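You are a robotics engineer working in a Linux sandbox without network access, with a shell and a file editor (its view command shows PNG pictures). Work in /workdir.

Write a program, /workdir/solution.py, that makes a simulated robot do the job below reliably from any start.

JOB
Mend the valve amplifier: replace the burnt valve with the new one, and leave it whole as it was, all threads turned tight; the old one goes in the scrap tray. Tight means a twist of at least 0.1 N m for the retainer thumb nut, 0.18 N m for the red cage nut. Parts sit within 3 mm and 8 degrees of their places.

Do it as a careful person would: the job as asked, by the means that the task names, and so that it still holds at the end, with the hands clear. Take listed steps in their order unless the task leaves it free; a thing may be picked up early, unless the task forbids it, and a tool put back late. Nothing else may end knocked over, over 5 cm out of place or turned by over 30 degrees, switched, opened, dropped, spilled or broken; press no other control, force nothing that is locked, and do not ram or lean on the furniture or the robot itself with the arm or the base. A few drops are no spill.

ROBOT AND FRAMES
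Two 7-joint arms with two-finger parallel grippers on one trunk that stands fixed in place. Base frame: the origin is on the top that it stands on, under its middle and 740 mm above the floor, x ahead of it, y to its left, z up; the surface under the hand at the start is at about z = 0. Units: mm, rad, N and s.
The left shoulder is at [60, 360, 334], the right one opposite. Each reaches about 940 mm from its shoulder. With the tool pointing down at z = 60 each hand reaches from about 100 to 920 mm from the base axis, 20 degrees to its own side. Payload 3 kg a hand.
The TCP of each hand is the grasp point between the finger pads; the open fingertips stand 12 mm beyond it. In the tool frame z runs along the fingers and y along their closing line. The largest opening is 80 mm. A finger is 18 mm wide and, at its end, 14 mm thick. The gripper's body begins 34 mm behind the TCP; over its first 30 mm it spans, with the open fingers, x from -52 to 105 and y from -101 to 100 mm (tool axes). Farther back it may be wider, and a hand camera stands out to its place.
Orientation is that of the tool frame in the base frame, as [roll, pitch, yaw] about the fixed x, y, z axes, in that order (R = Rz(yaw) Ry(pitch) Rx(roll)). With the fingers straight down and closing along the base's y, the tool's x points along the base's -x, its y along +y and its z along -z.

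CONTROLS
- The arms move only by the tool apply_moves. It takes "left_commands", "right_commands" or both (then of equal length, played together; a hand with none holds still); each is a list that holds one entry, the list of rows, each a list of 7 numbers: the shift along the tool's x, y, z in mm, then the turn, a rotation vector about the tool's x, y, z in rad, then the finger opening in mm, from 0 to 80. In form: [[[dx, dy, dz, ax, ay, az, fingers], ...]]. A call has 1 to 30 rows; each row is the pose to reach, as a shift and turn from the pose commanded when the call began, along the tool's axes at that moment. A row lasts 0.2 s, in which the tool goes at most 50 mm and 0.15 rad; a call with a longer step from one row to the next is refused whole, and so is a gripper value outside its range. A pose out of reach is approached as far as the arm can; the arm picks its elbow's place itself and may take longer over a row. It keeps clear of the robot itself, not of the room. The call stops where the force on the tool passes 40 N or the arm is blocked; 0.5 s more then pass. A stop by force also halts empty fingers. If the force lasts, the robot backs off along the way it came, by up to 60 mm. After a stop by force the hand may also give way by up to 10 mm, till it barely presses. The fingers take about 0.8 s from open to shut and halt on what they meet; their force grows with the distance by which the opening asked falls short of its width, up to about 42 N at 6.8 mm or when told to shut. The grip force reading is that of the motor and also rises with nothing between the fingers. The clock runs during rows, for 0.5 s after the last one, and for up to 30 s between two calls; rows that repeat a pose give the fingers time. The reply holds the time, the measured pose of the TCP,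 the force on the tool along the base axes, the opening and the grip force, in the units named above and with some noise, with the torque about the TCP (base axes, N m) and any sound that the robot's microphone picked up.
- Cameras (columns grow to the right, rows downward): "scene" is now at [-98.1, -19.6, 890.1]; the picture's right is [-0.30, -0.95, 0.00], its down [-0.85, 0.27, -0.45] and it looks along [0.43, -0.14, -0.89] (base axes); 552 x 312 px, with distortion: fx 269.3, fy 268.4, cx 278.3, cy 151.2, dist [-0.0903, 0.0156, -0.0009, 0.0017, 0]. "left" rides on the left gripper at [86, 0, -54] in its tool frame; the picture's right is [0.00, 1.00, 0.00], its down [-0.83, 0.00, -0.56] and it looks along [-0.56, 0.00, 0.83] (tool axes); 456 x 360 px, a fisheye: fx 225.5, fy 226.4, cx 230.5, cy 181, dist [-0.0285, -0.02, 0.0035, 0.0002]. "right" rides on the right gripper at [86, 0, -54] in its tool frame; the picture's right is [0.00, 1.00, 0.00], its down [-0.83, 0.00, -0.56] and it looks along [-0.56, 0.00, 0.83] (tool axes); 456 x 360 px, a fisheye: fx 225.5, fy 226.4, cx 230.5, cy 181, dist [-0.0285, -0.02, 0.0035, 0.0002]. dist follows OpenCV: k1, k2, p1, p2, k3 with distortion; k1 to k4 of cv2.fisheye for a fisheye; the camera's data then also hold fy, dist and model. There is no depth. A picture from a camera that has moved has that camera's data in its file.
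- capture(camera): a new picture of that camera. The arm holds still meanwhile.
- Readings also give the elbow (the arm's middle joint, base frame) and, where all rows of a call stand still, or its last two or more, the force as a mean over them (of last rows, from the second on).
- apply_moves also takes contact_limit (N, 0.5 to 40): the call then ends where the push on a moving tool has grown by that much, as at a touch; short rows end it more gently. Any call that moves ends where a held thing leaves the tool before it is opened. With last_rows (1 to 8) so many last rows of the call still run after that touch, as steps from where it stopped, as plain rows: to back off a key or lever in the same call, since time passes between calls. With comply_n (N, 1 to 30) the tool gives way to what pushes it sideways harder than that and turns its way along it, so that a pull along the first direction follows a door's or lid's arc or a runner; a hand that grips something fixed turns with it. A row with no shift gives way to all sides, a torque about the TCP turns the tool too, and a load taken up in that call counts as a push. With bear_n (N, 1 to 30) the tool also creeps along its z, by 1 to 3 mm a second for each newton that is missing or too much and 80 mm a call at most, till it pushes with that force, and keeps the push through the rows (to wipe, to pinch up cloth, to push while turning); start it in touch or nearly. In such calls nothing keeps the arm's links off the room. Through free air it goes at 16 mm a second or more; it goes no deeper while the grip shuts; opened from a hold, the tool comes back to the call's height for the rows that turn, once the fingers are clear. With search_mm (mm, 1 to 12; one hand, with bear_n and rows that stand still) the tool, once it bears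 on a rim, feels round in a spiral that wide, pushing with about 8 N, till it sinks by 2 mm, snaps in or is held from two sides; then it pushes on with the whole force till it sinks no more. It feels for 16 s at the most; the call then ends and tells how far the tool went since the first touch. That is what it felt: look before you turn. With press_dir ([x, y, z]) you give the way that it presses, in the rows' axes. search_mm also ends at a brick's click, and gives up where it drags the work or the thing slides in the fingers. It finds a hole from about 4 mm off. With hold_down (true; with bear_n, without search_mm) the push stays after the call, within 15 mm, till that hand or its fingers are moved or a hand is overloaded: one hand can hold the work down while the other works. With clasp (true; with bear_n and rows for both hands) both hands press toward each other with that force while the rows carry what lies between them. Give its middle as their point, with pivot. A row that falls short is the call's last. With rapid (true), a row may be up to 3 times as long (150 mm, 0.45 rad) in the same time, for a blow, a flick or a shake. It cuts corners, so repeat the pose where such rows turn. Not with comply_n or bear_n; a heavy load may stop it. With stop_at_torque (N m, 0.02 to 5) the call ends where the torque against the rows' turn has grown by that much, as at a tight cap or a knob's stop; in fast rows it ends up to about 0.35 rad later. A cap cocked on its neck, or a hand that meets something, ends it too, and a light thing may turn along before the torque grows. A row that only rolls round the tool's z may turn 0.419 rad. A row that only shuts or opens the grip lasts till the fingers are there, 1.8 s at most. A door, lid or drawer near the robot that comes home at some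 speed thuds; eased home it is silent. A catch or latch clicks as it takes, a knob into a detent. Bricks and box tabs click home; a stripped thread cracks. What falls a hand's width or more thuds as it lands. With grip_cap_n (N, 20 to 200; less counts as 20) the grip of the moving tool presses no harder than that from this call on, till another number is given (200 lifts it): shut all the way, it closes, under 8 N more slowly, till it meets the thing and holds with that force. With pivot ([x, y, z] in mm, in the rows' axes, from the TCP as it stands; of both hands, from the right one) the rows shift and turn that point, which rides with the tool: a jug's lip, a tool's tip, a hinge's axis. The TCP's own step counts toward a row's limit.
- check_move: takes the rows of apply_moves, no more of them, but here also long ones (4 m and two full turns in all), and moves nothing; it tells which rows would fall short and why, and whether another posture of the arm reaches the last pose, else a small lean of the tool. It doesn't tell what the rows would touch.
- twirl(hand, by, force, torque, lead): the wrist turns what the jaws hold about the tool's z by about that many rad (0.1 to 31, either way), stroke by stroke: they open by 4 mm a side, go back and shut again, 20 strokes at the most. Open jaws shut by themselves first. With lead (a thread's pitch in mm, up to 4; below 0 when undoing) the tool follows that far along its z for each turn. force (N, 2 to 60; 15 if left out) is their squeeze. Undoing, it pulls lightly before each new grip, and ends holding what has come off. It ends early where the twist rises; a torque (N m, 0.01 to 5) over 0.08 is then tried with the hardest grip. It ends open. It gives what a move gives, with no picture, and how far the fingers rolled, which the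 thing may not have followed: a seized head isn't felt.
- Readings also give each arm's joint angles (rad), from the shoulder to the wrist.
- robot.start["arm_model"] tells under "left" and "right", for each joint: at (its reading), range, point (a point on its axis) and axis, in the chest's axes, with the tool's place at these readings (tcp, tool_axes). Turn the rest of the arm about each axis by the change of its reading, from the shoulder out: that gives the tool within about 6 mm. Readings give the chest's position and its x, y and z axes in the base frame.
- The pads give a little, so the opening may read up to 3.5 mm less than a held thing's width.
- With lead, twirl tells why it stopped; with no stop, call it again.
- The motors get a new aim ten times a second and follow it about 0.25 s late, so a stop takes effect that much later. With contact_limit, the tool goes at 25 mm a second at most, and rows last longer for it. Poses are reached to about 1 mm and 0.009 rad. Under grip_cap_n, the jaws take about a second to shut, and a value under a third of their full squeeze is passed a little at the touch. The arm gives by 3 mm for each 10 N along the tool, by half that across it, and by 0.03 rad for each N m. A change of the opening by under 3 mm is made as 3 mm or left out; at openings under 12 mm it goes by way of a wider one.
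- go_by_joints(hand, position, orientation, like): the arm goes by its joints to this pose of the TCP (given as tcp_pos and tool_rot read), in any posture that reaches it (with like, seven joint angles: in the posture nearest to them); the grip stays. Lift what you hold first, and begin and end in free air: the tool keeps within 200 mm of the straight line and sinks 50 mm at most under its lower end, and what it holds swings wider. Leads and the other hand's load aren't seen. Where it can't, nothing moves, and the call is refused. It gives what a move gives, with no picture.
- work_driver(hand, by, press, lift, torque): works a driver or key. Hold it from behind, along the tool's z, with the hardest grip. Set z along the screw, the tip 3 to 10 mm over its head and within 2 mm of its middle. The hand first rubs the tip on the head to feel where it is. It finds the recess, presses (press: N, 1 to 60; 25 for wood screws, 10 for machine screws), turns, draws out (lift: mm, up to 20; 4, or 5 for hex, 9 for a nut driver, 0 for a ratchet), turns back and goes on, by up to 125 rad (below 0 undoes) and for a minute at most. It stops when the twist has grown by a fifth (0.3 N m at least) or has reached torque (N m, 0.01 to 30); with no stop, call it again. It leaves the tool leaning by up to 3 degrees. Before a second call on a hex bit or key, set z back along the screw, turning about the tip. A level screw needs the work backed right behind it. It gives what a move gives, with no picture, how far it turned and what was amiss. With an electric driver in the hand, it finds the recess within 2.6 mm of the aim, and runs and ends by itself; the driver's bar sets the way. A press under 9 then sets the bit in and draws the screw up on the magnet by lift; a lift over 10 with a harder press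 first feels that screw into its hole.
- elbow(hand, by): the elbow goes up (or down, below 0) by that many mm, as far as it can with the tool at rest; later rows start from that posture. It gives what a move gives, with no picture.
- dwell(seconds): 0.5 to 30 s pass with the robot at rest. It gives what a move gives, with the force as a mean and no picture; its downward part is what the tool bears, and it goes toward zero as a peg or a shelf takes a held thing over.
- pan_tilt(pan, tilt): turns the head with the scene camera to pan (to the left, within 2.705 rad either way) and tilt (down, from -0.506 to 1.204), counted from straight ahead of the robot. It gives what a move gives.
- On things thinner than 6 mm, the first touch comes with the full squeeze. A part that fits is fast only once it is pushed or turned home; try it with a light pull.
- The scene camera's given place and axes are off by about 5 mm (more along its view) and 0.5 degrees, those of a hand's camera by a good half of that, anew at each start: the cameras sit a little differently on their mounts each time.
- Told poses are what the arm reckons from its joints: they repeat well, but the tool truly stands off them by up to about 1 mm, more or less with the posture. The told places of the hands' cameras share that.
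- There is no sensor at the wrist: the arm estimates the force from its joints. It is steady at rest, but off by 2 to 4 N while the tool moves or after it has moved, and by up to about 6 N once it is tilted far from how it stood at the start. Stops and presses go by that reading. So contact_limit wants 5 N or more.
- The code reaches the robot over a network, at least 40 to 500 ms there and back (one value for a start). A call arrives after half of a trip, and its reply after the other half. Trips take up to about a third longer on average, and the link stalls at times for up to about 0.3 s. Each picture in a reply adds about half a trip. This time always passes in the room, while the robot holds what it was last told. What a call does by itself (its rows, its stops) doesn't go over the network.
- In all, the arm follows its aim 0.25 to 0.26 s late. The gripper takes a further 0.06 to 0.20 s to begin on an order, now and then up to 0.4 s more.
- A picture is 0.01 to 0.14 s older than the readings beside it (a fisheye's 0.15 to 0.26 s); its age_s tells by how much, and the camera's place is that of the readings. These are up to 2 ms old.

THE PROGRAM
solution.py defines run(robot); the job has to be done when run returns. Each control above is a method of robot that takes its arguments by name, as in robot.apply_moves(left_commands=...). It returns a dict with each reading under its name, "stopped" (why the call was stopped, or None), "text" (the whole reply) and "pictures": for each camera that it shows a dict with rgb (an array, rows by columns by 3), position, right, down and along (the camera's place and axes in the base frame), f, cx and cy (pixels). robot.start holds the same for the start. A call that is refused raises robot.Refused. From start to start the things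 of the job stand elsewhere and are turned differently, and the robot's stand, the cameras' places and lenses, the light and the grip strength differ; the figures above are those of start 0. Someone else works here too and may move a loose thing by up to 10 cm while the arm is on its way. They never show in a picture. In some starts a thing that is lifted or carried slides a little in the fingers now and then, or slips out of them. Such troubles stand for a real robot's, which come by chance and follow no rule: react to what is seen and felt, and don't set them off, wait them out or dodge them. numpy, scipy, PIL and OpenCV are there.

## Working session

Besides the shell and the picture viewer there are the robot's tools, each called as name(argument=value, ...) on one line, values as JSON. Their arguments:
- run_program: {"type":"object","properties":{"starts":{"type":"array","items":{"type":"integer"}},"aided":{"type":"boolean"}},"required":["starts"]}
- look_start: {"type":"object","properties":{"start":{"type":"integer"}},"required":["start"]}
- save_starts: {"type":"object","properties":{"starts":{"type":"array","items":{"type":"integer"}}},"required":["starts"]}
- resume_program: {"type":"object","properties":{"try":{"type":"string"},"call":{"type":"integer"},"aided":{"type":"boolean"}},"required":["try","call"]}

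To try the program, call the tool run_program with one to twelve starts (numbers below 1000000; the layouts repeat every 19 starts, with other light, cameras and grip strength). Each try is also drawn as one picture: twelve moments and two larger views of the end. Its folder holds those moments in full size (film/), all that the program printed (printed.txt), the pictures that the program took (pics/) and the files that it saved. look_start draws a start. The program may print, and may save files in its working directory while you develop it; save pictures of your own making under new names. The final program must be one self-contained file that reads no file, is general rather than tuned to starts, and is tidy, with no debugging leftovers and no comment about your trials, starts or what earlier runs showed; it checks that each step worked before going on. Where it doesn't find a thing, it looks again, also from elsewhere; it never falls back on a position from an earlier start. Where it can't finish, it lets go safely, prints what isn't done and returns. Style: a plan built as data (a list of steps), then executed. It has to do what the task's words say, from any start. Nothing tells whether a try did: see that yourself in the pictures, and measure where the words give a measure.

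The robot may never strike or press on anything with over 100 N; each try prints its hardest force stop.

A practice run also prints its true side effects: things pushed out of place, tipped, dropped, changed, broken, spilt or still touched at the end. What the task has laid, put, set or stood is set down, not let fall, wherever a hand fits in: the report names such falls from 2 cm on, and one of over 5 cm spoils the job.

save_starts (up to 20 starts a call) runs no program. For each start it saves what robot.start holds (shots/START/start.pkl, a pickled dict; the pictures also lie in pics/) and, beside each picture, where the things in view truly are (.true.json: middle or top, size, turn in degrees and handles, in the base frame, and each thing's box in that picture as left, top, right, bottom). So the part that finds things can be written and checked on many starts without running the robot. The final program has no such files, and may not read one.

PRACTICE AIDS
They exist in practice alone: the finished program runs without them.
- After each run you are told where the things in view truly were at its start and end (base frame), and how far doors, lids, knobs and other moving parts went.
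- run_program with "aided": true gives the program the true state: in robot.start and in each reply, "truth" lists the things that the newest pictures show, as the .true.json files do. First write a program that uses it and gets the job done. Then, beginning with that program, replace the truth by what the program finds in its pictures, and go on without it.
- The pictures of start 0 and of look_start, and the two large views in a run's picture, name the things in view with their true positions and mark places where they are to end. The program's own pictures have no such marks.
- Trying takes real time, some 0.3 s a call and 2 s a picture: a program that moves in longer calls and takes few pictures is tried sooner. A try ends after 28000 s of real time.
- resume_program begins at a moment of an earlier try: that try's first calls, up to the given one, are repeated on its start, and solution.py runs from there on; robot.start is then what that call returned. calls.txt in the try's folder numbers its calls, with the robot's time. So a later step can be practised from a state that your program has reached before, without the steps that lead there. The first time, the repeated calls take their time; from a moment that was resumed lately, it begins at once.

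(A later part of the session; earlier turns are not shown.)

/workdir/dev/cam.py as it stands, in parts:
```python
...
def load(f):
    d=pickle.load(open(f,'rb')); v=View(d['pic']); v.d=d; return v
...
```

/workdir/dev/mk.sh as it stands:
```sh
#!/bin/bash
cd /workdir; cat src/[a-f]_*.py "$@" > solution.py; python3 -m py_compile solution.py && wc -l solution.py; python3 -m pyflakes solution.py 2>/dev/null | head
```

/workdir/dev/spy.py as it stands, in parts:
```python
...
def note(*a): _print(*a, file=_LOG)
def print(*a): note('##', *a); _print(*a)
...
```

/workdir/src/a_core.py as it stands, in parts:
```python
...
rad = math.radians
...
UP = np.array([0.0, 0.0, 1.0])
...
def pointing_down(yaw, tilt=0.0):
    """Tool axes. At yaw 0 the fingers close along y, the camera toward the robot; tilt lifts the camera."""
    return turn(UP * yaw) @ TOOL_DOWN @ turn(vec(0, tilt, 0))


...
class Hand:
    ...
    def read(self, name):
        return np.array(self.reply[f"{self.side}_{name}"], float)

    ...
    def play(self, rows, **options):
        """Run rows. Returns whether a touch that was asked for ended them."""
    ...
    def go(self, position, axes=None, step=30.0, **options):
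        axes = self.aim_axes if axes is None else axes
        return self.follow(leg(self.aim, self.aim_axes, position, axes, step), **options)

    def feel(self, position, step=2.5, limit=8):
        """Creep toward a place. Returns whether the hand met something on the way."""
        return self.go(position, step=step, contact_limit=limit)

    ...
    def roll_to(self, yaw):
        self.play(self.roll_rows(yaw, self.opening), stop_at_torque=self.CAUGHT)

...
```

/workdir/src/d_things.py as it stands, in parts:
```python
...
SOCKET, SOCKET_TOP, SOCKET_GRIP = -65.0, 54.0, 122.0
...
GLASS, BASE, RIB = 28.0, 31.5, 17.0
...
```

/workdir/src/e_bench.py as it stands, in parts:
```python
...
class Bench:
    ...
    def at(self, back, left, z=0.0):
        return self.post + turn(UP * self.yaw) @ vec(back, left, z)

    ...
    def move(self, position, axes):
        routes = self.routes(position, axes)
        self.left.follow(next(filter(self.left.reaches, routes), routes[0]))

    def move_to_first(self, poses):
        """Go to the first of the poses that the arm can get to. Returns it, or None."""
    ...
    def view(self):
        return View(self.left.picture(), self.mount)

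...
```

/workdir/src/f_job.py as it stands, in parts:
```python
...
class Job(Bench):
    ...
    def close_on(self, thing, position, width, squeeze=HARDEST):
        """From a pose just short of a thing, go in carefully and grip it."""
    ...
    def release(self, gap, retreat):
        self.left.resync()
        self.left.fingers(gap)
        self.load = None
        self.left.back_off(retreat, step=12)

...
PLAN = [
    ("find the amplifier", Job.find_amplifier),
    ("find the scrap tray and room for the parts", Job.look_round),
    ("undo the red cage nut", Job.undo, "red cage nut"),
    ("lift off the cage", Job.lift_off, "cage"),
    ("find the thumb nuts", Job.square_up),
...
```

```bash
cd /workdir; cat src/f_job.py
```

```text
# ---------------------------------------------------------------- the work

class Job(Bench):
    """The steps. Each one can be begun again after a mishap, from the state that things are then in."""

    SOCKET_YAW = rad(-52)           # the hand's yaw at the socket, between the studs and clear of the post
    MEETING = vec(450, 0, 400)      # the tips of a valve's pins while it changes hands
    UPRIGHT = np.array([UP, (-1, 0, 0), (0, -1, 0)]).T
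    HOLDER_AXES = np.array([-UP, (-1, 0, 0), (0, 1, 0)]).T
    HOLDER_JOINTS = [0.63, -0.26, -0.14, 2.61, 1.92, 1.2, -2.43]
    GIVER_JOINTS = {1: [0.24, -0.44, -0.05, 2.7, 1.68, 1.4, 0.86], -1: [0.31, -0.44, -0.12, 2.7, 1.67, 1.38, -2.28]}
    ABOVE_MEETING = (MEETING + vec(0, 150, 130), pointing_down(math.pi), [0.5, -0.3, 0, 2.0, 0, 1.45, -2.6])

    # ---- taking and setting down

    def close_on(self, thing, position, width, squeeze=HARDEST):
        """From a pose just short of a thing, go in carefully and grip it."""
        hand = self.left
        hand.settle(hand.aim, hand.aim_axes)
        if hand.feel(position, step=3.5) and np.linalg.norm(hand.pos - position) > 2.5:
            hand.go(position, step=2.5, contact_limit=6)
            if np.linalg.norm(hand.pos - position) > 2.5:
                raise Trouble(f"the fingers meet something on their way to the {thing.name}")
        if not hand.grip(width, squeeze):
            raise Trouble(f"the {thing.name} is not between the fingers")

    def lift(self, thing, height):
        self.load = thing
        self.left.go(self.left.aim + UP * height, step=5)

    def release(self, gap, retreat):
        self.left.resync()
        self.left.fingers(gap)
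        self.load = None
        self.left.back_off(retreat, step=12)

    def reach_test(self, frame):
        """A test whether the wrist and the arm allow a grip. It asks the robot once for each slant of the hand."""
        known = {}

        def test(grip):
            position, axes = grip.pose(*frame)
            slant = grip.side, grip.pitch, grip.lean, grip.spin
            if slant not in known:
                known[slant] = (self.left.can_turn_to(swing_and_yaw(axes)[1], position)
                                and self.way_to(position, axes) is not None)
            return known[slant]

        return test

    def approach(self, frame, grip):
        """Go to the pose just short of a grip. Returns the grip's place."""
        position, axes = grip.pose(*frame)
        self.left.opening = grip.gap
        self.move(position - (36 - grip.short) * axes[:, 2], axes)
        return position

    def handiest_yaw(self, part):
        """The first of the hand's yaws that leaves it room at a standing part, if any does."""
        (top, yaw), obstacles = part.lying, self.obstacles(but=part)
        room = {way: min(10, clearance(top - UP * part.top, pointing_down(way), part.gap, obstacles))
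                for way in part.hand_yaws(yaw) if self.left.can_turn_to(way, top)}
        return max(room, key=room.get) if max(room.values()) > 3 else None

    def parking_poses(self, part, tilt):
        """Poses just over free places of the table at which the open hand has room."""
        obstacles, spots = self.obstacles(but=part), self.free_spots(part.parking, part.size, part)
        for least, (spot, yaw) in itertools.product((12, 4), spots):
            position, axes = level(spot, part.standing), pointing_down(yaw, tilt)
            if (self.left.can_turn_to(yaw, spot) and self.roomy(position, axes)
                    and clearance(position, axes, part.gap, obstacles) > least):
                yield position + UP * 25, axes

    def park(self, part, tilt=0.0):
        """Stand the part in the hand on the table."""
        hand, leeway = self.left, 8 if part.astray else 0
        for _ in range(3):
            if not self.move_to_first(self.parking_poses(part, tilt)):
                break
            spot = level(hand.aim, part.standing)
            hand.feel(spot - UP * (1.5 + leeway))
            if hand.pos[2] < part.standing + 12 + leeway:
                part.lying = level(spot, part.height), hand.yaw
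                self.release(part.gap, part.top + 25 + leeway)
                return
            self.room[apart(self.table.points, spot) < 40] = 0
        raise Trouble(f"there is no free place for the {part.name}")

    def retrieve(self, part):
        """Find a part that has strayed. Unless it sits in its place or stands in the open, set it down anew."""
        seen = self.seek(part, self.round_about(part), self.GROUNDS)
        yaw = part.lying[1]
        if isinstance(part, Cover):
            yaw += wrap(2 * (seen.yaw - yaw)) / 2
        part.lying = level(seen.position, seen.ground + part.height), yaw
        if not seen.aspect.tipped:
            if apart(seen.position, self.at(0, part.seat)) < 4 and -4 < seen.ground + part.standing - part.seated < 10:
                part.lying, part.astray = None, False
                return
            if seen.ground < 2 and self.handiest_yaw(part) is not None:
                part.astray = False
                return
        frame = level(seen.position, seen.ground + seen.aspect.middle), lying_axes(seen.yaw)
        grip = next(filter(self.reach_test(frame), part_grips(part, seen, frame, self.obstacles(but=part))), None)
        if not grip:
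            raise Trouble(f"there is no room for the fingers at the {part.name}")
        self.close_on(part, self.approach(frame, grip), part.size[1])
        self.lift(part, 30)
        tilt = grip.side * (seen.aspect.tipped * grip.rights * rad(90) - grip.pitch)
        self.park(part, np.clip(tilt, rad(-25), rad(50)))

    def locate(self, part):
        """Make sure where a part that is off the amplifier stands."""
        for _ in range(8):
            if not part.lying:
                return
            if part.astray:
                self.retrieve(part)
                continue
            found = self.glance_at(part, 15)
            part.lying = found[0] if found else part.lying
            if found and self.handiest_yaw(part) is not None:
                return
            part.astray = True
        raise Trouble(f"the {part.name} does not come to stand in the open")

    def take(self, part):
        """Pick a part up from the table, after a last look that it is still there."""
        top = part.lying[0]
        self.left.opening = part.gap
        self.move(top + UP * 20, pointing_down(self.handiest_yaw(part)))
        if not any(apart(seen, top) < 10 for seen, _ in self.sight(part, self.view(), 12, rad(4))):
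            raise Trouble(f"the {part.name} is no longer where it stood")
        self.close_on(part, top - UP * part.top, part.size[1])
        self.lift(part, 25)

    def lower_onto(self, goal, axes, press):
        """Lower the load onto a post or into a socket. Returns whether it had to feel for the way."""
        hand = self.left
        self.move(level(goal, max(goal[2] + 22, self.floor()(goal, axes))), axes)
        hand.settle(level(goal, hand.aim[2]), axes)
        if not hand.feel(goal + UP * 20, step=5):
            hand.settle(goal + UP * 20, axes)
        hand.feel(goal - UP * 1.5)
        if hand.pos[2] < goal[2] + 2.5:
            return False
        hand.play([[0] * 7] * 3, bear_n=press, search_mm=4)
        return True

    def is_down(self, goal):
        """Whether the load has gone into its place. It may have slid down a little in the fingers."""
        felt_it_sink = "sank" in (self.left.reply["stopped"] or "")
        return self.left.pos[2] < goal[2] + (12.5 if felt_it_sink else 10)

    # ---- cage and retainer

    def lift_off(self, name):
        cover = self.parts[name]
        if not cover.lying:
            self.left.opening = cover.gap
            self.move(self.at(0, cover.seat, 195), pointing_down(self.yaw - rad(90)))
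            self.close_on(cover, self.at(0, cover.seat, cover.seated), cover.size[1])
            self.lift(cover, 40)
            self.park(cover)
        self.locate(cover)
        if not cover.lying:
            raise Trouble(f"the {name} is back on the amplifier")

    def put_back(self, name):
        cover = self.parts[name]
        self.locate(cover)
        if cover.lying:
            goal, yaw = self.at(0, cover.seat, cover.seated), self.yaw - rad(90)
            self.take(cover)
            self.lower_onto(goal, pointing_down(yaw), 7)
            if not self.is_down(goal):
                raise Trouble(f"the {name} does not go down into its place")
            cover.lying = goal + UP * cover.top, yaw
            self.release(cover.gap, 50)
            cover.astray = not self.glance_at(cover, 3)
            if cover.astray:
                raise Trouble(f"the {name} is not seen in its place")
            cover.lying = None

    # ---- nuts

    def sweep(self, nut):
        low, high = self.left.yaw_range(self.at(0, nut.seat))
        return (max(low, self.yaw + nut.sweep[0]), min(high, self.yaw + nut.sweep[1])) if nut.sweep else (low, high)

    def grip_on_thread(self, nut, yaw, squeeze):
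        top = self.centre_on(nut)
        self.left.opening = nut.gap
        self.move(top + UP * 22, pointing_down(yaw))
        self.close_on(nut, level(top, max(nut.lowest, nut.on_thread)), nut.size[1], squeeze)

    def turn_nut(self, nut, start, end, squeeze):
        hand = self.left
        hand.wind_back(start, nut.gap, max(nut.lowest, nut.on_thread))
        if not hand.grip(nut.size[1], squeeze):
            raise Trouble(f"the {nut.name} is not between the fingers")
        hand.roll_to(end)
        nut.undone += end - start

    def comes_up(self):
        """Pull lightly on the nut in the fingers. If its thread holds it, ease off again."""
        hand = self.left
        start, goal = hand.aim, hand.pos + UP * 3.5
        hand.go(start + UP * 3.5)
        if hand.pos[2] > goal[2] - 1.3 and not hand.feel(start + UP * 12):
            return True
        hand.go(start)
        return False

    def undo(self, name):
        nut = self.parts[name]
        if not nut.lying:
            low, high = self.sweep(nut)
            self.grip_on_thread(nut, low, HARDEST)
            while not (nut.undone > 4.5 * TURN and self.comes_up()):
                if nut.undone > 10 * TURN:
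                    nut.undone = 0.0
                    raise Trouble(f"the {name} does not come off")
                self.turn_nut(nut, low, high, HARDEST)
            nut.undone = min(nut.undone, nut.THREAD)
            self.lift(nut, 10)
            self.park(nut)
        self.locate(nut)
        if not nut.lying:
            raise Trouble(f"the {name} is back on its thread")

    def start_thread(self, nut):
        hand, (_, high) = self.left, self.sweep(nut)
        self.take(nut)
        goal = self.at(0, nut.seat, nut.on_thread)
        felt_about = self.lower_onto(goal, pointing_down(high), 6)
        if not (felt_about and hand.pos[2] < goal[2] + 2):
            hand.go(hand.pos - UP * 1.5)
            hand.roll_to(high - rad(110))
            if self.comes_up():
                raise Trouble(f"the {nut.name} does not take its thread")
            nut.undone -= rad(110)
        nut.lying = None
        self.release(nut.gap, 25)

    def tighten(self, nut):
        """Turn a nut on by short strokes till the twist is well over the one asked for.
        If the fingers slip before that, a smaller margin has to do."""
        hand, slips = self.left, 0
        for _ in range(22):
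            hand.wind_back(self.yaw - rad(45), nut.gap, max(nut.lowest, nut.on_thread))
            tight, seated = hand.twirl(1.4, nut.tight * (1.4 if slips < 2 else 1.1), nut.pitch)
            nut.undone = max(0, nut.undone - 1.4)
            slips += seated
            if tight:
                return
        raise Trouble(f"the {nut.name} does not come tight")

    def do_up(self, name):
        nut = self.parts[name]
        self.locate(nut)
        if nut.lying:
            self.start_thread(nut)
        low, high = self.sweep(nut)
        self.grip_on_thread(nut, high, 20)
        while nut.undone > 0.85 * TURN:
            self.turn_nut(nut, high, max(low, high - nut.undone + 0.8 * TURN), 20)
        self.tighten(nut)
        nut.undone = 0.0
        self.left.back_off(30)

    # ---- valves

    def draw_out(self, valve, obstacles):
        """Pinch a hemmed-in valve high up and draw it along the table into the open."""
        hand, (pins, axes) = self.left, valve.frame()
        reached = functools.lru_cache(None)(lambda *shift: self.reach_test((pins + shift, axes)))
        for pinch, shift in drags(valve, obstacles):
            if reached(0, 0, 0)(pinch) and reached(*shift)(pinch):
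                break
        else:
            raise Trouble(f"there is no room for the fingers at the {valve.name}")
        position = self.approach(valve.frame(), pinch)
        hand.settle(hand.aim, hand.aim_axes)
        hand.feel(position)
        hand.fingers(pinch.chord - 3.5, grip_cap_n=20)
        hand.feel(position + shift + UP, step=4, limit=12)
        valve.lying = valve.lying[0] + level(hand.pos - position, 0), valve.lying[1]
        self.release(pinch.gap, 30)

    def pick_up(self, valve):
        """Take a lying valve by its glass from the side, and change to a grip from its top."""
        for _ in range(4):
            obstacles = self.locate_valve(valve)
            grips = valve_grips(valve, obstacles, (55, 50, 60, 65), (0,), 2.5)
            grip = next(filter(self.reach_test(valve.frame()), grips), None)
            if grip:
                break
            self.draw_out(valve, obstacles)
        else:
            raise Trouble(f"the {valve.name} does not come into the open")
        self.close_on(valve, self.approach(valve.frame(), grip), GLASS, 30)
        self.side_grip = grip
        self.lift(valve, 30)
        self.move(self.MEETING + vec(0, 150, 60), pointing_down(rad(-90)))
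        square = SideGrip(grip.along, grip.side, 0, 0, grip.short).pose(self.MEETING + vec(0, 90, 0), self.UPRIGHT)
        self.left.swing_to(*square, self.GIVER_JOINTS[grip.side])
        self.right.fingers(52)
        self.right.swing_to(self.MEETING + vec(0, -60, BASE_GRIP), self.HOLDER_AXES, self.HOLDER_JOINTS)
        self.left.settle(*SideGrip(grip.along, grip.side, grip.pitch, 0, grip.short).pose(self.MEETING, self.UPRIGHT))
        self.hold_base()
        self.left.fingers(44)
        self.side_grip = None
        self.left.back_off(40, step=15)
        self.point_down()
        self.take_from_top(rad(-180))

    def point_down(self):
        """From a level pose at the meeting place, draw the left hand back and turn its fingers down."""
        self.left.go(level(self.MEETING + vec(0, 90, 0), self.left.aim[2]))
        self.left.swing_to(*self.ABOVE_MEETING)

    def hold_base(self):
        self.right.settle(self.MEETING + vec(0, -32, BASE_GRIP), self.HOLDER_AXES)
        self.right.feel(self.MEETING + vec(0, -4, BASE_GRIP), step=4)
        if not self.right.grip(BASE, 30):
            raise Trouble("the right hand misses the valve's base")

    def take_from_top(self, yaw):
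        """The left hand takes the upright valve from the right one, which then draws back."""
        position = self.MEETING + UP * TOP_GRIP
        self.left.opening = 42
        self.left.travel(position + UP * 34, pointing_down(yaw), position[2] + 50)
        self.close_on(self.load, position, GLASS)
        self.right.fingers(52)
        self.right.back_off(45, step=15)

    def mark_seen_by_left(self):
        """The mark's heading, counted from the left hand's yaw, as that hand's camera shows it."""
        mark = find_mark(self.view(), self.left.pos - UP * TOP_GRIP, rad(70))
        return None if mark is None else wrap(mark - self.left.yaw)

    def mark_seen_by_right(self):
        low, high = self.left.yaw_range(self.MEETING)
        for yaw in np.linspace(low, high, 6):
            self.left.roll_to(yaw)
            mark = find_mark(View(self.right.picture()), self.MEETING, rad(48))
            if mark is not None:
                return wrap(mark - yaw)
        return None

    def turn_mark(self):
        """Change the grip until the mark will face the amplifier's front. Returns the hand's yaw for that."""
        hand, wanted = self.left, math.pi - self.SOCKET_YAW
        low, high = hand.yaw_range(self.MEETING)
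        for _ in range(4):
            mark = self.mark_seen_by_left()
            if mark is not None and abs(wrap(mark - wanted)) < rad(13):
                return self.yaw + math.pi - mark
            mark = self.mark_seen_by_right() if mark is None else mark
            if mark is None:
                mark = wanted + rad(100)
            facing = min((rad(90), rad(-90)), key=lambda way: abs(wrap(way - mark - (low + high) / 2)))
            hand.roll_to(wrap(facing - mark, (low + high) / 2))
            self.hold_base()
            hand.fingers(42)
            hand.back_off(34, step=12)
            self.take_from_top(facing - wanted)
        raise Trouble("the valve's mark is not found")

    def rest_right(self):
        if self.right.pos[1] > -300:
            self.right.go(level(self.MEETING + vec(0, -130, 0), self.right.aim[2]))
            self.right.swing_to(*self.RIGHT_REST)

    def lay_down(self, valve, floor):
        """Lay a valve that is held from its top: slanted far over, pins first."""
        hand, slant, obstacles, poses = self.left, rad(54), self.obstacles(), []
        for yaw in np.radians(np.arange(-30, 121, 10)):
            position = (floor + (TOP_GRIP * math.sin(slant) - 38) * heading(yaw)
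                        + (TOP_GRIP * math.cos(slant) + 7) * UP)
            axes = pointing_down(yaw, slant)
            room = (min(30, clearance(position, axes, 44, obstacles[obstacles[:, 2] > 35]))
                    + 3 * min(3, clearance(position, axes, 44, obstacles)))
            poses.append((room - abs(yaw - rad(45)), yaw, position, axes))
        for _, yaw, position, axes in sorted(poses, key=lambda pose: -pose[0]):
            if self.way_to(position, axes):
                break
        else:
            raise Trouble(f"the arm cannot lay the {valve.name} down")
        self.move(position + UP * 45, axes)
        hand.feel(position - UP * 5, limit=6)
        if hand.pos[2] > position[2] + 14:
            raise Trouble(f"the {valve.name} meets something on its way down")
        valve.lying = level(floor, 15), yaw
        self.release(44, 35)

    def scrap_burnt_valve(self):
        valve = self.burnt
        if valve.fitted:
            self.left.opening = 42
            self.move(self.at(0, SOCKET, 175), pointing_down(self.yaw + self.SOCKET_YAW))
            self.close_on(valve, self.at(0, SOCKET, SOCKET_GRIP), GLASS)
            valve.fitted = False
            self.lift(valve, 35)
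        elif apart(valve.lying[0], self.tray) > 35:
            self.pick_up(valve)
            self.rest_right()
        if self.load:
            self.locate_tray()
            self.lay_down(valve, self.tray)
            self.locate_tray()
        self.locate_valve(valve)
        if apart(valve.lying[0], self.tray) > 35:
            raise Trouble("the burnt valve lies beside the tray")

    def fit_new_valve(self):
        hand, goal = self.left, self.at(0, SOCKET, SOCKET_GRIP)
        self.pick_up(self.new)
        yaw = self.turn_mark()
        self.rest_right()
        for twist in (0, rad(9), rad(-9)):
            self.lower_onto(goal + UP, pointing_down(yaw + twist), 10)
            if self.is_down(goal):
                hand.play([[0] * 7] * 8, bear_n=30)
                if "snap" in hand.reply["text"] or hand.pos[2] < goal[2] + 0.5:
                    self.new.fitted, self.new.lying = True, None
                    self.release(42, 55)
                    return
            hand.go(goal + UP * 40, step=8)
        raise Trouble("the new valve does not go into the socket")

    # ---- mishaps

    def lay_flat(self, hand, valve, grip):
        """Lay a valve that is held from the side back where it lay."""
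        position, axes = grip.pose(*valve.frame())
        hand.travel(position + UP * 40, axes, 340)
        hand.feel(position - UP * 2)
        hand.fingers(grip.gap)
        hand.back_off(40)

    def note_fall(self, thing):
        """A thing has left the fingers: it is first looked for right below them."""
        fell = self.left.pos
        if isinstance(thing, Part):
            over_seat = apart(fell, self.at(0, thing.seat)) < 8
            thing.lying = level(fell, thing.seated + thing.top if over_seat else thing.height), self.left.yaw
            thing.astray = True
        elif thing is self.burnt and apart(fell, self.at(0, SOCKET)) < 8 and fell[2] < SOCKET_GRIP + 12:
            thing.fitted = True
        else:
            thing.lying = level(fell, thing.height), self.left.yaw

    def free_hands(self):
        """Set down what is held, or note where it fell, and draw back."""
        left, right, load = self.left, self.right, self.load
        if load and not (left.carried_width or right.carried_width):
            self.note_fall(load)
        if not left.carried_width:
            left.fingers(min(80, left.read("grip_width") + 12))
            left.back_off(30, step=10)
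        if not right.carried_width and right.pos[1] > -300:
            right.fingers(52)
            self.rest_right()
        if left.axes[2, 2] > -0.55 and left.pos[2] > 350:
            self.point_down()
        if isinstance(load, Part) and left.carried_width:
            self.park(load)
        elif left.carried_width and self.side_grip:
            self.lay_flat(left, load, self.side_grip)
        elif left.carried_width and load:
            self.lay_down(load, self.free_spots((150, 470, 0), (85, 32))[0][0])
        elif right.carried_width:
            left.travel(self.MEETING + vec(0, 200, 130), pointing_down(0), self.MEETING[2] + 130)
            right.swing_to(*self.RIGHT_REST)
            self.lay_flat(right, load, SideGrip(BASE_GRIP, -1, 0, 0, 4))
            right.travel(*self.RIGHT_REST[:2], 400)
        elif left.carried_width:
            self.release(left.read("grip_width") + 12, 30)
        self.load = self.side_grip = None

    def draw_back(self):
        self.left.go(level(self.left.aim, max(self.left.aim[2], 330)))

    def attempt(self, step, *names):
        """Do a step, and after a mishap do it again. Returns whether it was done."""
        for self.mishaps in range(4):
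            try:
                step(self, *names)
                return True
            except (Trouble, self.robot.Refused) as mishap:
                print(f"Mishap: {mishap}.")
            for _ in range(2):
                try:
                    self.free_hands()
                    break
                except (Trouble, self.robot.Refused) as mishap:
                    print(f"Mishap while freeing the hands: {mishap}.")
            else:
                break
        return False


PLAN = [
    ("find the amplifier", Job.find_amplifier),
    ("find the scrap tray and room for the parts", Job.look_round),
    ("undo the red cage nut", Job.undo, "red cage nut"),
    ("lift off the cage", Job.lift_off, "cage"),
    ("find the thumb nuts", Job.square_up),
    ("undo the outer thumb nut", Job.undo, "outer thumb nut"),
    ("undo the inner thumb nut", Job.undo, "inner thumb nut"),
    ("lift off the retainer", Job.lift_off, "retainer"),
    ("lay the burnt valve in the scrap tray", Job.scrap_burnt_valve),
    ("plug in the new valve", Job.fit_new_valve),
    ("put the retainer back", Job.put_back, "retainer"),
    ("tighten the outer thumb nut", Job.do_up, "outer thumb nut"),
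    ("tighten the inner thumb nut", Job.do_up, "inner thumb nut"),
    ("find the thumb nuts again", Job.square_up),
    ("put the cage back", Job.put_back, "cage"),
    ("tighten the red cage nut", Job.do_up, "red cage nut"),
    ("take the hands clear", Job.draw_back),
]


def run(robot):
    job = Job(robot)
    for number, (_, step, *names) in enumerate(PLAN):
        if not job.attempt(step, *names):
            job.attempt(Job.draw_back)
            print("Not done: " + "; ".join(title for title, *_ in PLAN[number:-1]) + ".")
            return
    print("The amplifier is mended.")
```

```bash
cd /workdir; ls dev runs; cat dev/spy.py dev/lg.sh dev/mis.sh dev/ev.sh dev/vy.py dev/show.py dev/lib.py dev/t32.py dev/x4.py; ls runs/022* | head -30
```

```text
dev:
aid.py
cam.py
core.py
e1.py
e2.py
e3.py
e4.py
e5.py
e6.py
e7.py
e8.py
e9.py
ed.py
ev.sh
fake.py
kin.py
layouts.pkl
lg.sh
lib.py
lib0.py
log.py
m1.png
m2.png
mis.sh
mk.sh
mont.py
mounts011.pkl
o.png
old
ov1.png
ov2.png
overview.py
room.py
show.py
spy.py
t1.py
t10.py
t11.py
t12.py
t13.py
t14.py
t15.py
t16.py
t17.py
t18.py
t19.py
t2.py
t20.py
t21.py
t22.py
t23.py
t24.py
t25.py
t26.py
t27.py
t28.py
t29.py
t3.py
t30.py
t31.py
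t32.py
t4.py
t5.py
t6.py
t7.py
t8.py
t9.py
vis.py
vy.py
x1.py
x2.py
x3.py
x4.py
x5.py

runs:
002_start1
003_start0
004_start0
005_start0
006_start0
006_start2
007_start0
008_start0
009_start0
010_start0
010_start1
010_start2
010_start3
010_start4
010_start5
010_start6
010_start7
010_start8
010_start9
011_start0
011_start1
011_start2
011_start3
011_start4
011_start5
012_start0
013_start0
014_start0
014_start1
014_start12
014_start3
014_start9
015_start12
015_start2
016_start12
016_start4
017_start20
017_start21
017_start23
017_start25
017_start26
017_start27
017_start28
017_start29
017_start30
017_start31
017_start34
017_start37
018_start20
018_start21
018_start22
018_start23
018_start24
018_start25
018_start26
018_start27
018_start30
018_start32
018_start34
018_start37
019_start20
019_start21
019_start23
019_start24
019_start26
019_start32
020_start21
020_start23
020_start25
020_start27
020_start28
020_start30
020_start32
020_start37
021_start37
022_start23
022_start26
022_start27
022_start28
022_start31
022_start32
022_start34
022_start37


# ---- development only
_SEEN = set()
import re as _re, os as _os, pickle as _pickle, time as _time, sys as _sys, traceback as _tb
_run, _print, _JOB, _TRUTH = run, print, [None], {}
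_LOG = open('log.txt', 'w', buffering=1)
def note(*a): _print(*a, file=_LOG)
def print(*a): note('##', *a); _print(*a)
def _where():
    f, names = _sys._getframe(2), []
    while f:
        n = f.f_code.co_name
        if f.f_code.co_filename == _run.__code__.co_filename and n not in ('play', 'follow', 'run', 'attempt', 'view', 'picture', 'call', '<genexpr>', '<lambda>', 'go'): names.append(n)
        f = f.f_back
    return '.'.join(names[::-1])
def _tell(things):
    return [(t['name'].replace('retainer thumb ', '').replace('valve ', ''), [round(c, 1) for c in t['centre']], round(t['yaw']), t['tilt']) for t in things or [] if 'yaw' in t and 'centre' in t and t['name'] in ('valve cage', 'new valve', 'burnt valve', 'red cage nut', 'retainer thumb nut', 'valve retainer', 'valve holding block', 'valve amplifier', 'leaflet')]
class Spy:
    def __init__(s, robot): s.r, s.start, s.Refused, s.n, s.t = robot, robot.start, robot.Refused, 0, 0
    def __getattr__(s, name):
        def call(**kw):
            w = _where(); s.n += 1
            try: r = getattr(s.r, name)(**kw)
            except s.Refused as e: note(s.n, w, name, 'REFUSED', e); raise
            if name == 'capture':
                pic = r['pictures'][kw['camera']]; J = _JOB[0]
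                for t in r.get('truth') or []: _TRUTH[t['name']] = t
                _pickle.dump({'pic': pic, 'truth': r.get('truth'), 'mount': J.mount, 'where': w, 'post': J.post, 'yaw': J.yaw, 'tcp': J.left.pos, 'axes': J.left.axes}, open('c%04d.pkl' % s.n, 'wb'))
                note(s.n, w, 'PIC', kw['camera'], np.round(pic['position']).tolist()); note('      TRUE', _tell(r.get('truth')))
            elif name == 'check_move':
                if 'short' in r['text']: note(s.n, w, 'CHECK', r['text'][:160])
            else:
                h = 'right' if 'right_commands' in kw or kw.get('hand') == 'right' else 'left'
                ax = Rotation.from_euler('xyz', r[h + '_tool_rot']).as_matrix(); sw, yw = swing_and_yaw(ax)
                opt = {k: v for k, v in kw.items() if 'commands' not in k and k not in ('position', 'orientation', 'like', 'hand')}
                note(s.n, 't%.0f' % r['t'], w, h[0].upper(), r[h + '_tcp_pos'], 'yaw %.0f tilt %.0f' % (math.degrees(yw), math.degrees(np.linalg.norm(sw))), 'F', r[h + '_force'], 'Tz', r[h + '_wrist_torque'][2], 'w', r[h + '_grip_width'], r[h + '_grasp_force'], opt or '', ('STOP ' + r['stopped'][:110]) if r['stopped'] else '', ('HEARD ' + str(r['heard'])) if r.get('heard') else '')
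                extra = [l for l in r['text'].splitlines() if l.strip() and not _re.match(r'^(t|left_[a-z_ ]+|right_[a-z_ ]+|chest [a-z]+|head pan, tilt): ', l)]
                key = _re.sub(r'[-0-9.]+', '#', ' '.join(extra))[:120]
                if key not in _SEEN: _SEEN.add(key); note('      TEXT', ' | '.join(extra)[:400])
            return r
        return call
def _watch(owner, name, show):
    inner = getattr(owner, name) if owner else globals()[name]
    def outer(*a, **k):
        out = inner(*a, **k); note('   >', name, show(out, *a)); return out
    setattr(owner, name, outer) if owner else globals().__setitem__(name, outer)
_r = lambda v: None if v is None else np.round(v, 1).tolist()
_watch(None, 'calibrate', lambda o, *a: (_r(o[0][:3]), _r(np.degrees(o[0][3:]) * 10), _r(o[1])))
_watch(None, 'find_loose', lambda o, t, v, ar, reach, *a: (t.name, reach, round(o.score, 2), _r(o.position), round(math.degrees(o.yaw)), 'aspect', [a is o.aspect for a in t.aspects].index(True), 'ground', _r(o.ground)))
_watch(Cover, 'sightings', lambda o, s, *a: (s.name, [(_r(p), _r(math.degrees(y))) for p, y in o]))
_watch(Nut, 'sightings', lambda o, s, *a: (s.name, [_r(p) for p, _ in o]))
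_watch(None, 'find_tray', lambda o, *a: o and _r(o[0]))
_watch(None, 'find_mark', lambda o, *a: None if o is None else round(math.degrees(o)))
_watch(Valve, 'telltale', lambda o, *a: round(o, 2))
_watch(Hand, 'twirl', lambda o, *a: o)
_watch(Job, 'approach', lambda _, s, f, o: (o.along, o.side, round(math.degrees(o.pitch)), round(math.degrees(o.lean)), round(o.short, 1), round(math.degrees(o.spin))))
_watch(Job, 'square_up', lambda o, s: (_r(s.post), _r(math.degrees(s.yaw))))
def run(robot):
    init = Job.__init__
    def keep(self, r): init(self, r); _JOB[0] = self
    Job.__init__ = keep
    if 'prepare' in globals(): prepare()
    t0 = _time.time()
    try: _run(Spy(robot))
    except Exception: note(_tb.format_exc()); _print('CRASH', _tb.format_exc()[-300:])
    note('real', round(_time.time() - t0))
#!/bin/bash
# lg.sh run from to : compact log between call numbers
awk -v a=$2 -v b=$3 '{ if ($1 ~ /^[0-9]+$/) n=$1+0; if (n>=a && n<=b) print }' /workdir/runs/$1/log.txt | grep -v "^      TRUE" | sed -e 's/np.float64//; s/\.move\.travel/.mv/; s/overlook/ov/; s/fit_new_valve/fnv/; s/scrap_burnt_valve/sbv/; s/locate_valve/lv/; s/valve_guesses/vg/; s/can_move.reaches CHECK left hand would fall short/CHK/; s/STOP stopped in /STOP /; s/(left hand): //; s/the force on the tool changed by as much as was asked.*/touch/; s/; the commanded pose.*//; s/{.contact_limit.: \([0-9]*\)}/CL\1/; s/{.grip_cap_n.: \([0-9]*\)}/cap\1/; s/{.stop_at_torque.: 0.75}//; s/, / /g; s/ tilt 0 / /' | cut -c1-${4:-170}
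#!/bin/bash
# mis.sh run nth before : lines before the nth mishap
awk -v k=${2:-1} -v b=${3:-3} '!/^      TRUE/{l[++n]=$0} /^## Mishap/{c++; if(c==k){for(i=n-b;i<=n;i++) print l[i]; exit}}' /workdir/runs/$1/log.txt | sed -e 's/\.move\b/.mv/; s/overlook/ov/; s/fit_new_valve/fnv/; s/scrap_burnt_valve/sbv/; s/locate_valve/lv/; s/STOP stopped in /STOP /; s/(left hand): //; s/; the commanded pose.*//; s/(the readings.*//; s/{.contact_limit.: \([0-9]*\)}/CL\1/; s/{.grip_cap_n.: \([0-9]*\)}/cap\1/; s/{.stop_at_torque.: 0.75}//; s/, / /g; s/ tilt 0 / /' | cut -c1-${4:-200}
#!/bin/bash
# ev.sh run from to : only events (finders, mishaps, stops)
awk -v a=${2:-0} -v b=${3:-99999} '{ if ($1 ~ /^[0-9]+$/) n=$1+0; if (n>=a && n<=b && ($0 ~ /^   >|^##/)) print n, $0 }' /workdir/runs/$1/log.txt | grep -v "sightings\|twirl\|find_tray\|calibrate\|square_up" | sed -e 's/np.float64//g; s/, / /g; s/   > //; s/ .aspect. 0//' | cut -c1-${4:-150}
import glob,re,ast,sys
for run in sorted(sum([glob.glob('runs/'+a+'_*') for a in sys.argv[1:]],[])):
    L=open(run+'/log.txt').read().splitlines(); out=[]; snapped=False; last=None; ys=[]
    for i,l in enumerate(L):
        if l.startswith('      TRUE'):
            T=ast.literal_eval(l[11:]); v=[t for t in T if t[0]=='new valve']
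            if v and snapped and (not ys or ys[-1]!=v[0][2]): ys.append(v[0][2])
            if v: last=v[0]
        if '> find_mark' in l and 'None' not in l: out.append('mark %s(true %d)'%(l.split()[-1],(last[2]-90+180)%360-180))
        if 'fit_new_valve L' in l or 'fit_new_valve.lower_onto L' in l: out.append('y'+re.search(r'yaw (-?\d+)',l)[1])
        if 'HEARD snap' in l and 'fit_new' in l: snapped=True
    if snapped: print(run[5:],' '.join(out),'->',ys)
import sys,pickle,numpy as np,cv2
from PIL import Image
out,cols,scale=sys.argv[1],int(sys.argv[2]),float(sys.argv[3])
ims=[]
for f in sys.argv[4:]:
    d=pickle.load(open(f,'rb')); im=np.ascontiguousarray(d['pic']['rgb']).astype(np.uint8)
    im=cv2.resize(im,(int(456*scale),int(360*scale)),interpolation=cv2.INTER_CUBIC)
    cv2.putText(im,f.split('/')[-2][:3]+f.split('/')[-2][9:]+' '+f[-8:-4],(3,14),0,0.5,(255,255,0),1); ims.append(im)
while len(ims)%cols: ims.append(ims[0]*0)
Image.fromarray(np.vstack([np.hstack(ims[i:i+cols]) for i in range(0,len(ims),cols)])).save(out)
import glob,pickle,sys,time,json
for _f in sorted(glob.glob('/workdir/src/[a-f]_*.py')): exec(compile(open(_f).read(),_f,'exec'))
def ld(f): return pickle.load(open(f,'rb'))
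def tr(d,name): return [t for t in d['truth'] or [] if t['name']==name]
exec(open('dev/lib.py').read())
from PIL import Image
tiles=[]
for run in sys.argv[1:]:
    L=open('runs/'+run+'/log.txt').read().splitlines()
    n=[int(l.split()[0]) for l in L if 'mark_seen_by_left PIC' in l][-1]
    d=ld(f'runs/{run}/c{n:04d}.pkl'); V=View(d['pic'],d['mount']); t=tr(d,'new valve')[0]
    foot=d['tcp']-UP*TOP_GRIP; rel=d['axes'].T@(vec(*t['centre'])-d['tcp'])
    print(run,'rel',np.round(rel,1),'tilt',t['tilt'],'yaw',t['yaw'])
    im=cv2.resize(d['pic']['rgb'].astype(np.uint8),None,fx=3,fy=3,interpolation=cv2.INTER_CUBIC)
    for z in (13,34):
        for p in V.project(foot+UP*z+15.75*np.array([heading(a) for a in np.linspace(0,TURN,40)])): cv2.circle(im,(int(p[0]*3+1),int(p[1]*3+1)),1,(0,255,0),-1)
    c=(V.project(foot+UP*35)*3).astype(int); tiles.append(im[c[1]-150:c[1]+130,c[0]-150:c[0]+150])
Image.fromarray(np.vstack([np.hstack(tiles[:4]),np.hstack(tiles[4:])])).save('dev/o.png')
import random
_ALL=[]
def _truth_now(self):
    r=self.robot.capture(camera='left'); return r.get('truth') or []
def drops(self):
    rng=random.Random(int(self.post[0]*1000+self.post[1]*77))
    hand=self.left
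    for name,tname in (('retainer','valve retainer'),('outer thumb nut','retainer thumb nut'),('inner thumb nut','retainer thumb nut'),('red cage nut','red cage nut')):
        part=self.parts[name]
        for k in range(3):
            try:
                self.take(part)
                goal=self.at(0,part.seat,part.seated); axes=pointing_down(self.yaw-rad(90))
                route=self.routes(level(goal,max(goal[2]+22,self.floor()(goal,axes))),axes)[0]
                n=rng.randint(4,len(route)-3)
                rows=[hand.row_to(*p) for p in route[:n+2]][:30]
                for r in rows[-3:]: r[6]=part.size[1]+14
                hand.carried_width=None; hand.play(rows); self.load=None
                fell=hand.pos; hand.back_off(30)
                others=[o.lying[0] for o in self.parts.values() if o is not part and o.lying]
                part.lying=None
                self.overlook(fell,380); T=[t for t in _truth_now(self) if t['name']==tname and all(apart(vec(*t['centre']),o)>6 for o in others)]
                if not T: note('DROP',name,'from',_r(fell-self.post),'unseen'); break
                t=T[0]; c=vec(*t['centre'])
                note('DROP',name,'from',_r(route[n-1][0]-self.post),'to',_r(c-self.post),'tilt',t['tilt'],'yaw',t['yaw'])
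                part.lying=level(c,c[2]+part.height/2),rad(t['yaw'])
                if t['tilt']<5 and c[2]<9.5 and apart(c,self.tray)>90: continue
                self.overlook(c,c[2]+130); self.overlook(c+vec(-60,0,0),c[2]+170); self.overlook(c+vec(0,70,0),c[2]+170)
                break
            except Trouble as e:
                note('DROP failed',name,e); self.free_hands(); break
PLAN[8:-1]=[('drops',drops)]
runs/022_start23:
c0004.pkl
c0007.pkl
c0010.pkl
c0013.pkl
c0016.pkl
c0019.pkl
c0022.pkl
c0025.pkl
c0029.pkl
c0032.pkl
c0035.pkl
c0082.pkl
c0098.pkl
c0101.pkl
c0104.pkl
c0151.pkl
c0154.pkl
c0243.pkl
c0260.pkl
c0271.pkl
c0280.pkl
c0283.pkl
c0286.pkl
c0289.pkl
c0293.pkl
c0296.pkl
c0299.pkl
c0336.pkl
c0372.pkl
```

```bash
cd /workdir; python3 dev/vy.py 022; grep -n "snap" runs/022_start{27,28,34}/log.txt | cut -c1-200; dev/lg.sh 022_start27 430 520 | grep -n "fnv" | tail -22; python3 dev/t32.py 022_start{23,26,27,28,31,32,34} 020_start21
```

```text
022_start23 mark 29(true 23) mark 91(true 84) y-53 -> [-97]
022_start26 mark 50(true 68) y-51 y-51 -> [-73]
022_start27 mark 36(true 23) mark 86(true 78) y-49 y-49 -> [-106, -107]
022_start28 mark 19(true 22) mark 81(true 92) y-43 -> [-76]
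022_start31 mark 29(true 30) mark 88(true 92) y-50 -> [-85, -86, -85, -86]
022_start32 mark 10(true 8) mark 83(true 88) y-46 y-46 -> [-86]
022_start34 mark 26(true 30) mark 85(true 95) y-48 -> [-80, -81]
runs/022_start27/log.txt:437:408 t750 fit_new_valve L [306.9, -5.9, 124.8] yaw -49 tilt 1 F [-14.8, 9.6, 30.6] Tz 0.15 w 27.7 44.8 {'bear_n': 30}  HEARD snap
runs/022_start27/log.txt:438:      TEXT left joints allow a turn about the tool's z of: [4.538, -1.92] | heard: snap
runs/022_start28/log.txt:444:412 t717 fit_new_valve L [303.6, -54.4, 123.4] yaw -43 tilt 0 F [-5.9, 6.8, 29.1] Tz -0.06 w 27.6 40.0 {'bear_n': 30}  HEARD snap
runs/022_start28/log.txt:445:      TEXT left joints allow a turn about the tool's z of: [4.712, -1.745] | heard: snap
runs/022_start34/log.txt:391:362 t675 fit_new_valve L [304.7, -54.3, 123.2] yaw -48 tilt 1 F [-6.2, 11.8, 31.1] Tz -0.14 w 27.6 35.1 {'bear_n': 30}  HEARD snap
runs/022_start34/log.txt:392:      TEXT left joints allow a turn about the tool's z of: [4.538, -1.92] | heard: snap
022_start23 rel [-0.2 -0.8 26.9] tilt 1 yaw 174.0
022_start26 rel [ 0.5  0.1 26.9] tilt 1 yaw 158.0
022_start27 rel [ 0.  -1.  29.1] tilt 2 yaw 168.0
022_start28 rel [-0.2 -0.1 27.3] tilt 1 yaw -178.0
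022_start31 rel [-0.5  0.2 27.2] tilt 1 yaw -178.0
022_start32 rel [-0.4 -0.3 27.8] tilt 0 yaw 178.0
022_start34 rel [-0.1 -0.3 27.5] tilt 1 yaw -175.0
020_start21 rel [ 1.5 -0.4 29.1] tilt 1 yaw 176.0
```

View /workdir/dev/o.png

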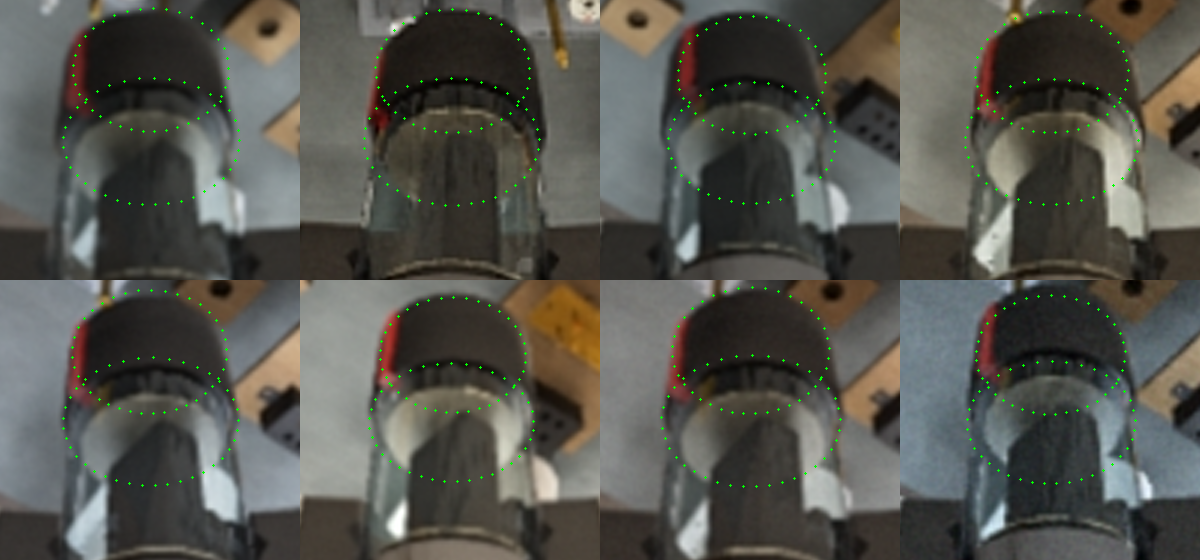

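```bash
cd /workdir; dev/lg.sh 022_start27 400 414; grep -n "^41[0-2]" runs/022_start27/calls.txt | cut -c1-150; sed -n 408,414p runs/022_start27/calls.txt | cut -c1-120; cat dev/x5.py | head -30
cat > dev/st.py <<'E'
"""st.py run call -> prints overlay code that restores the job's state from the last picture before that call"""
import sys,glob,pickle,numpy as np
run,call=sys.argv[1],int(sys.argv[2])
f=[f for f in sorted(glob.glob(f'/workdir/runs/{run}/c*.pkl')) if int(f[-8:-4])<=call][-1]
d=pickle.load(open(f,'rb'))
print(f"\ndef restore(self):\n    self.mount, self.post, self.yaw = np.array({d['mount'].tolist()}), np.array({d['post'].tolist()}), {float(d['yaw'])}\n    self.left.opening = float(self.left.read('grip_width')); self.right.opening = float(self.right.read('grip_width'))")
E
```

```text
400 t717 fnv.lower_onto.settle L [305.5 -3.3 238.0] yaw -48 F [0.5 1.6 0.1] Tz 0.15 w 28.1 45.0   
401 t718 fnv.lower_onto.settle L [305.6 -3.3 239.1] yaw -48 F [1.1 0.6 -0.1] Tz 0.08 w 28.1 44.9   
402 t720 fnv.lower_onto.settle L [304.3 -2.0 238.8] yaw -48 F [0.5 -0.9 -1.1] Tz 0.06 w 28.1 45.1   
403 t724 fnv.lower_onto.feel L [305.4 -3.0 142.8] yaw -48 F [0.0 -1.4 -0.7] Tz 0.1 w 28.1 45.3 CL8  
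404 t726 fnv.lower_onto.settle L [305.5 -3.1 142.6] yaw -48 F [1.9 -1.6 -0.9] Tz 0.11 w 28.1 45.1   
405 t727 fnv.lower_onto.settle L [304.9 -2.5 143.3] yaw -48 F [0.1 0.6 0.5] Tz 0.06 w 28.1 45.1   
406 t730 fnv.lower_onto.feel L [305.4 -2.7 126.4] yaw -48 F [1.2 -0.4 -0.1] Tz 0.0 w 28.1 44.7 CL8 STOP row 9 touch
407 t747 fnv.lower_onto L [307.0 -5.5 125.5] yaw -49 F [-10.6 0.3 6.1] Tz 0.0 w 27.7 44.7 {'bear_n': 10 'search_mm': 4}  
      TEXT left joints allow a turn about the tool's z of: [4.538 -1.92] | the left tool went since the first touch: [1.6 -2.8 -0.4]
408 t750 fnv L [306.9 -5.9 124.8] yaw -49 tilt 1 F [-14.8 9.6 30.6] Tz 0.15 w 27.7 44.8 {'bear_n': 30}  HEARD snap
      TEXT left joints allow a turn about the tool's z of: [4.538 -1.92] | heard: snap
409 t751 fnv.release.fingers L [304.5 -4.6 124.2] yaw -49 tilt 1 F [1.4 0.1 -0.5] Tz 0.11 w 41.6 0.0   
410 t753 fnv.release.back_off L [309.0 -5.0 170.2] yaw -49 tilt 1 F [0.9 -0.6 -1.1] Tz 0.0 w 41.6 0.0   
412 t758 put_back.locate.glance_at.ov.move_to_first L [576.2 376.4 89.4] yaw -90 tilt 15 F [1.4 -1.6 -1.1] Tz 0.07 w 41.6 0.0   
413 put_back.locate.glance_at.ov PIC left [576.0 446.0 164.0]
   > sightings ('retainer' [([577.1 443.9 3.0] -91.0)])
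410:410 753.0 s apply_moves
411:411 753.2 s check_move
412:412 757.9 s apply_moves
408 749.5 s apply_moves
409 751.4 s apply_moves
410 753.0 s apply_moves
411 753.2 s check_move
412 757.9 s apply_moves
413 758.0 s capture
414 758.3 s check_move
def probe(self):
    h=self.left
    self.right.travel(*self.RIGHT_REST[:2])
    for yaw in (-18,-108,-198):
        h.travel(vec(330,-150,330),pointing_down(rad(yaw)),330)
        for P in (vec(187,-250,35),vec(150,-180,35)):
          for d in (0,45,90):
            out=[]
            for t in (0,8,15,22,30,38):
                axes=turn(np.cross(UP,heading(rad(d)))*rad(t))@pointing_down(rad(yaw))
                w=P-280*axes[:,2]
                ok=h.reaches(leg(h.aim,h.aim_axes,P+UP*40,axes,30)+leg(P+UP*40,axes,P,axes,30))
                out.append('%d%s'%(np.linalg.norm(w-SHOULDERS['right']),'+' if ok else '-'))
            note('PROBE',yaw,P[:2],d,' '.join(out))
PLAN[:]=[('probe',probe)]
```

```bash
cd /workdir; python3 dev/st.py 022_start27 410 > dev/x6.py; cat >> dev/x6.py <<'E'
def trial(self):
    restore(self); h=self.left
    self.burnt.fitted=False; self.new.fitted=True
    for n in ('cage','retainer'): self.parts[n].lying=(self.at(235,555,3),0)
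    def looks():
        for back,z,tilt in ((-5,190,0),(-25,165,-15),(-40,175,0)):
            ok=self.move_to_first([(self.at(back,SOCKET,z),pointing_down(self.yaw,rad(tilt)))])
            note('POSE',back,z,tilt,bool(ok)); self.view()
    looks()
    err=rad(16.5)
    h.opening=42
    self.move(self.at(0,SOCKET,175),pointing_down(self.yaw+self.SOCKET_YAW-err/2))
    self.close_on(self.new,self.at(0,SOCKET,SOCKET_GRIP),GLASS)
    z=h.aim.copy()
    h.go(z+UP*4,step=2); h.go(z+UP*7,step=2)
    h.roll_to(h.yaw+err)
    h.feel(z-UP)
    h.play([[0]*7]*8,bear_n=30)
    self.release(42,55)
    looks()
PLAN[:]=[('trial',trial)]
E
dev/mk.sh dev/spy.py dev/x6.py
```

```text
1856 solution.py
```

resume_program(try="022_start27", call=410, aided=true)

```text
start 27: the program ran to its end; ended at 793 s after 30 calls; force stops 0; side effects: none; picture: runs/023_start27/film.png
truly, at the start (base frame, mm): valve cage middle [304.0, 62.0, 107.0], turned -90.0 degrees; new valve middle [213.0, -118.0, 15.0], turned 102.0 degrees; red cage nut middle [304.0, 62.0, 170.0], turned -90.0 degrees; burnt valve middle [304.0, -3.0, 96.0], turned -90.0 degrees; scrap top [328.0, 282.0, 4.0], turned -76.0 degrees; leaflet middle [613.0, 18.0, 133.0], turned -89.0 degrees; red bar magnet middle [421.0, -283.0, 13.0], turned -90.0 degrees; brass base plate middle [348.0, -335.0, 31.0], turned -90.0 degrees; blue bar magnet middle [421.0, -387.0, 13.0], turned -90.0 degrees; cover board middle [331.0, -335.0, 8.0], turned -90.0 degrees; valve amplifier middle [349.0, 60.0, 87.0], turned -90.0 degrees; pickup cover middle [248.0, -335.0, 25.0], turned -90.0 degrees
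truly, at the end (base frame, mm): valve retainer middle [576.0, 443.0, 5.0], turned -90.0 degrees; valve cage middle [558.0, 600.0, 55.0], turned 0.0 degrees; new valve middle [305.0, -4.0, 96.0], turned -106.0 degrees; retainer thumb nut middle [509.0, 444.0, 7.0], turned -56.0 degrees; retainer thumb nut middle [453.0, 448.0, 7.0], turned 159.0 degrees; red cage nut middle [435.0, 537.0, 9.0], turned -142.0 degrees; burnt valve middle [329.0, 285.0, 19.0], turned -63.0 degrees; scrap top [328.0, 282.0, 4.0], turned -76.0 degrees; valve amplifier tone knob middle [254.0, 64.0, 32.0], turned to 0.0 degrees (shut 0.0, open 300.0); valve amplifier middle [349.0, 59.0, 87.0], turned -90.0 degrees; valve amplifier volume knob middle [253.0, 121.0, 32.0], turned to 0.0 degrees (shut 0.0, open 300.0); valve holding block middle [196.0, -69.0, 11.0], turned -92.0 degrees; scrap tray middle [328.0, 282.0, 15.0], turned -76.0 degrees; leaflet middle [613.0, 18.0, 133.0], turned -89.0 degrees; red bar magnet middle [421.0, -283.0, 13.0], turned -90.0 degrees; pickup cover middle [248.0, -335.0, 25.0], turned -90.0 degrees
truly, parts that move: valve amplifier tone knob turns from 0 (shut) to 300 (open) degrees: 0 at the start, 0 to 0 on the way, 0 at the end; valve amplifier volume knob turns from 0 (shut) to 300 (open) degrees: 0 at the start, 0 to 0 on the way, 0 at the end
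The amplifier is mended.
```

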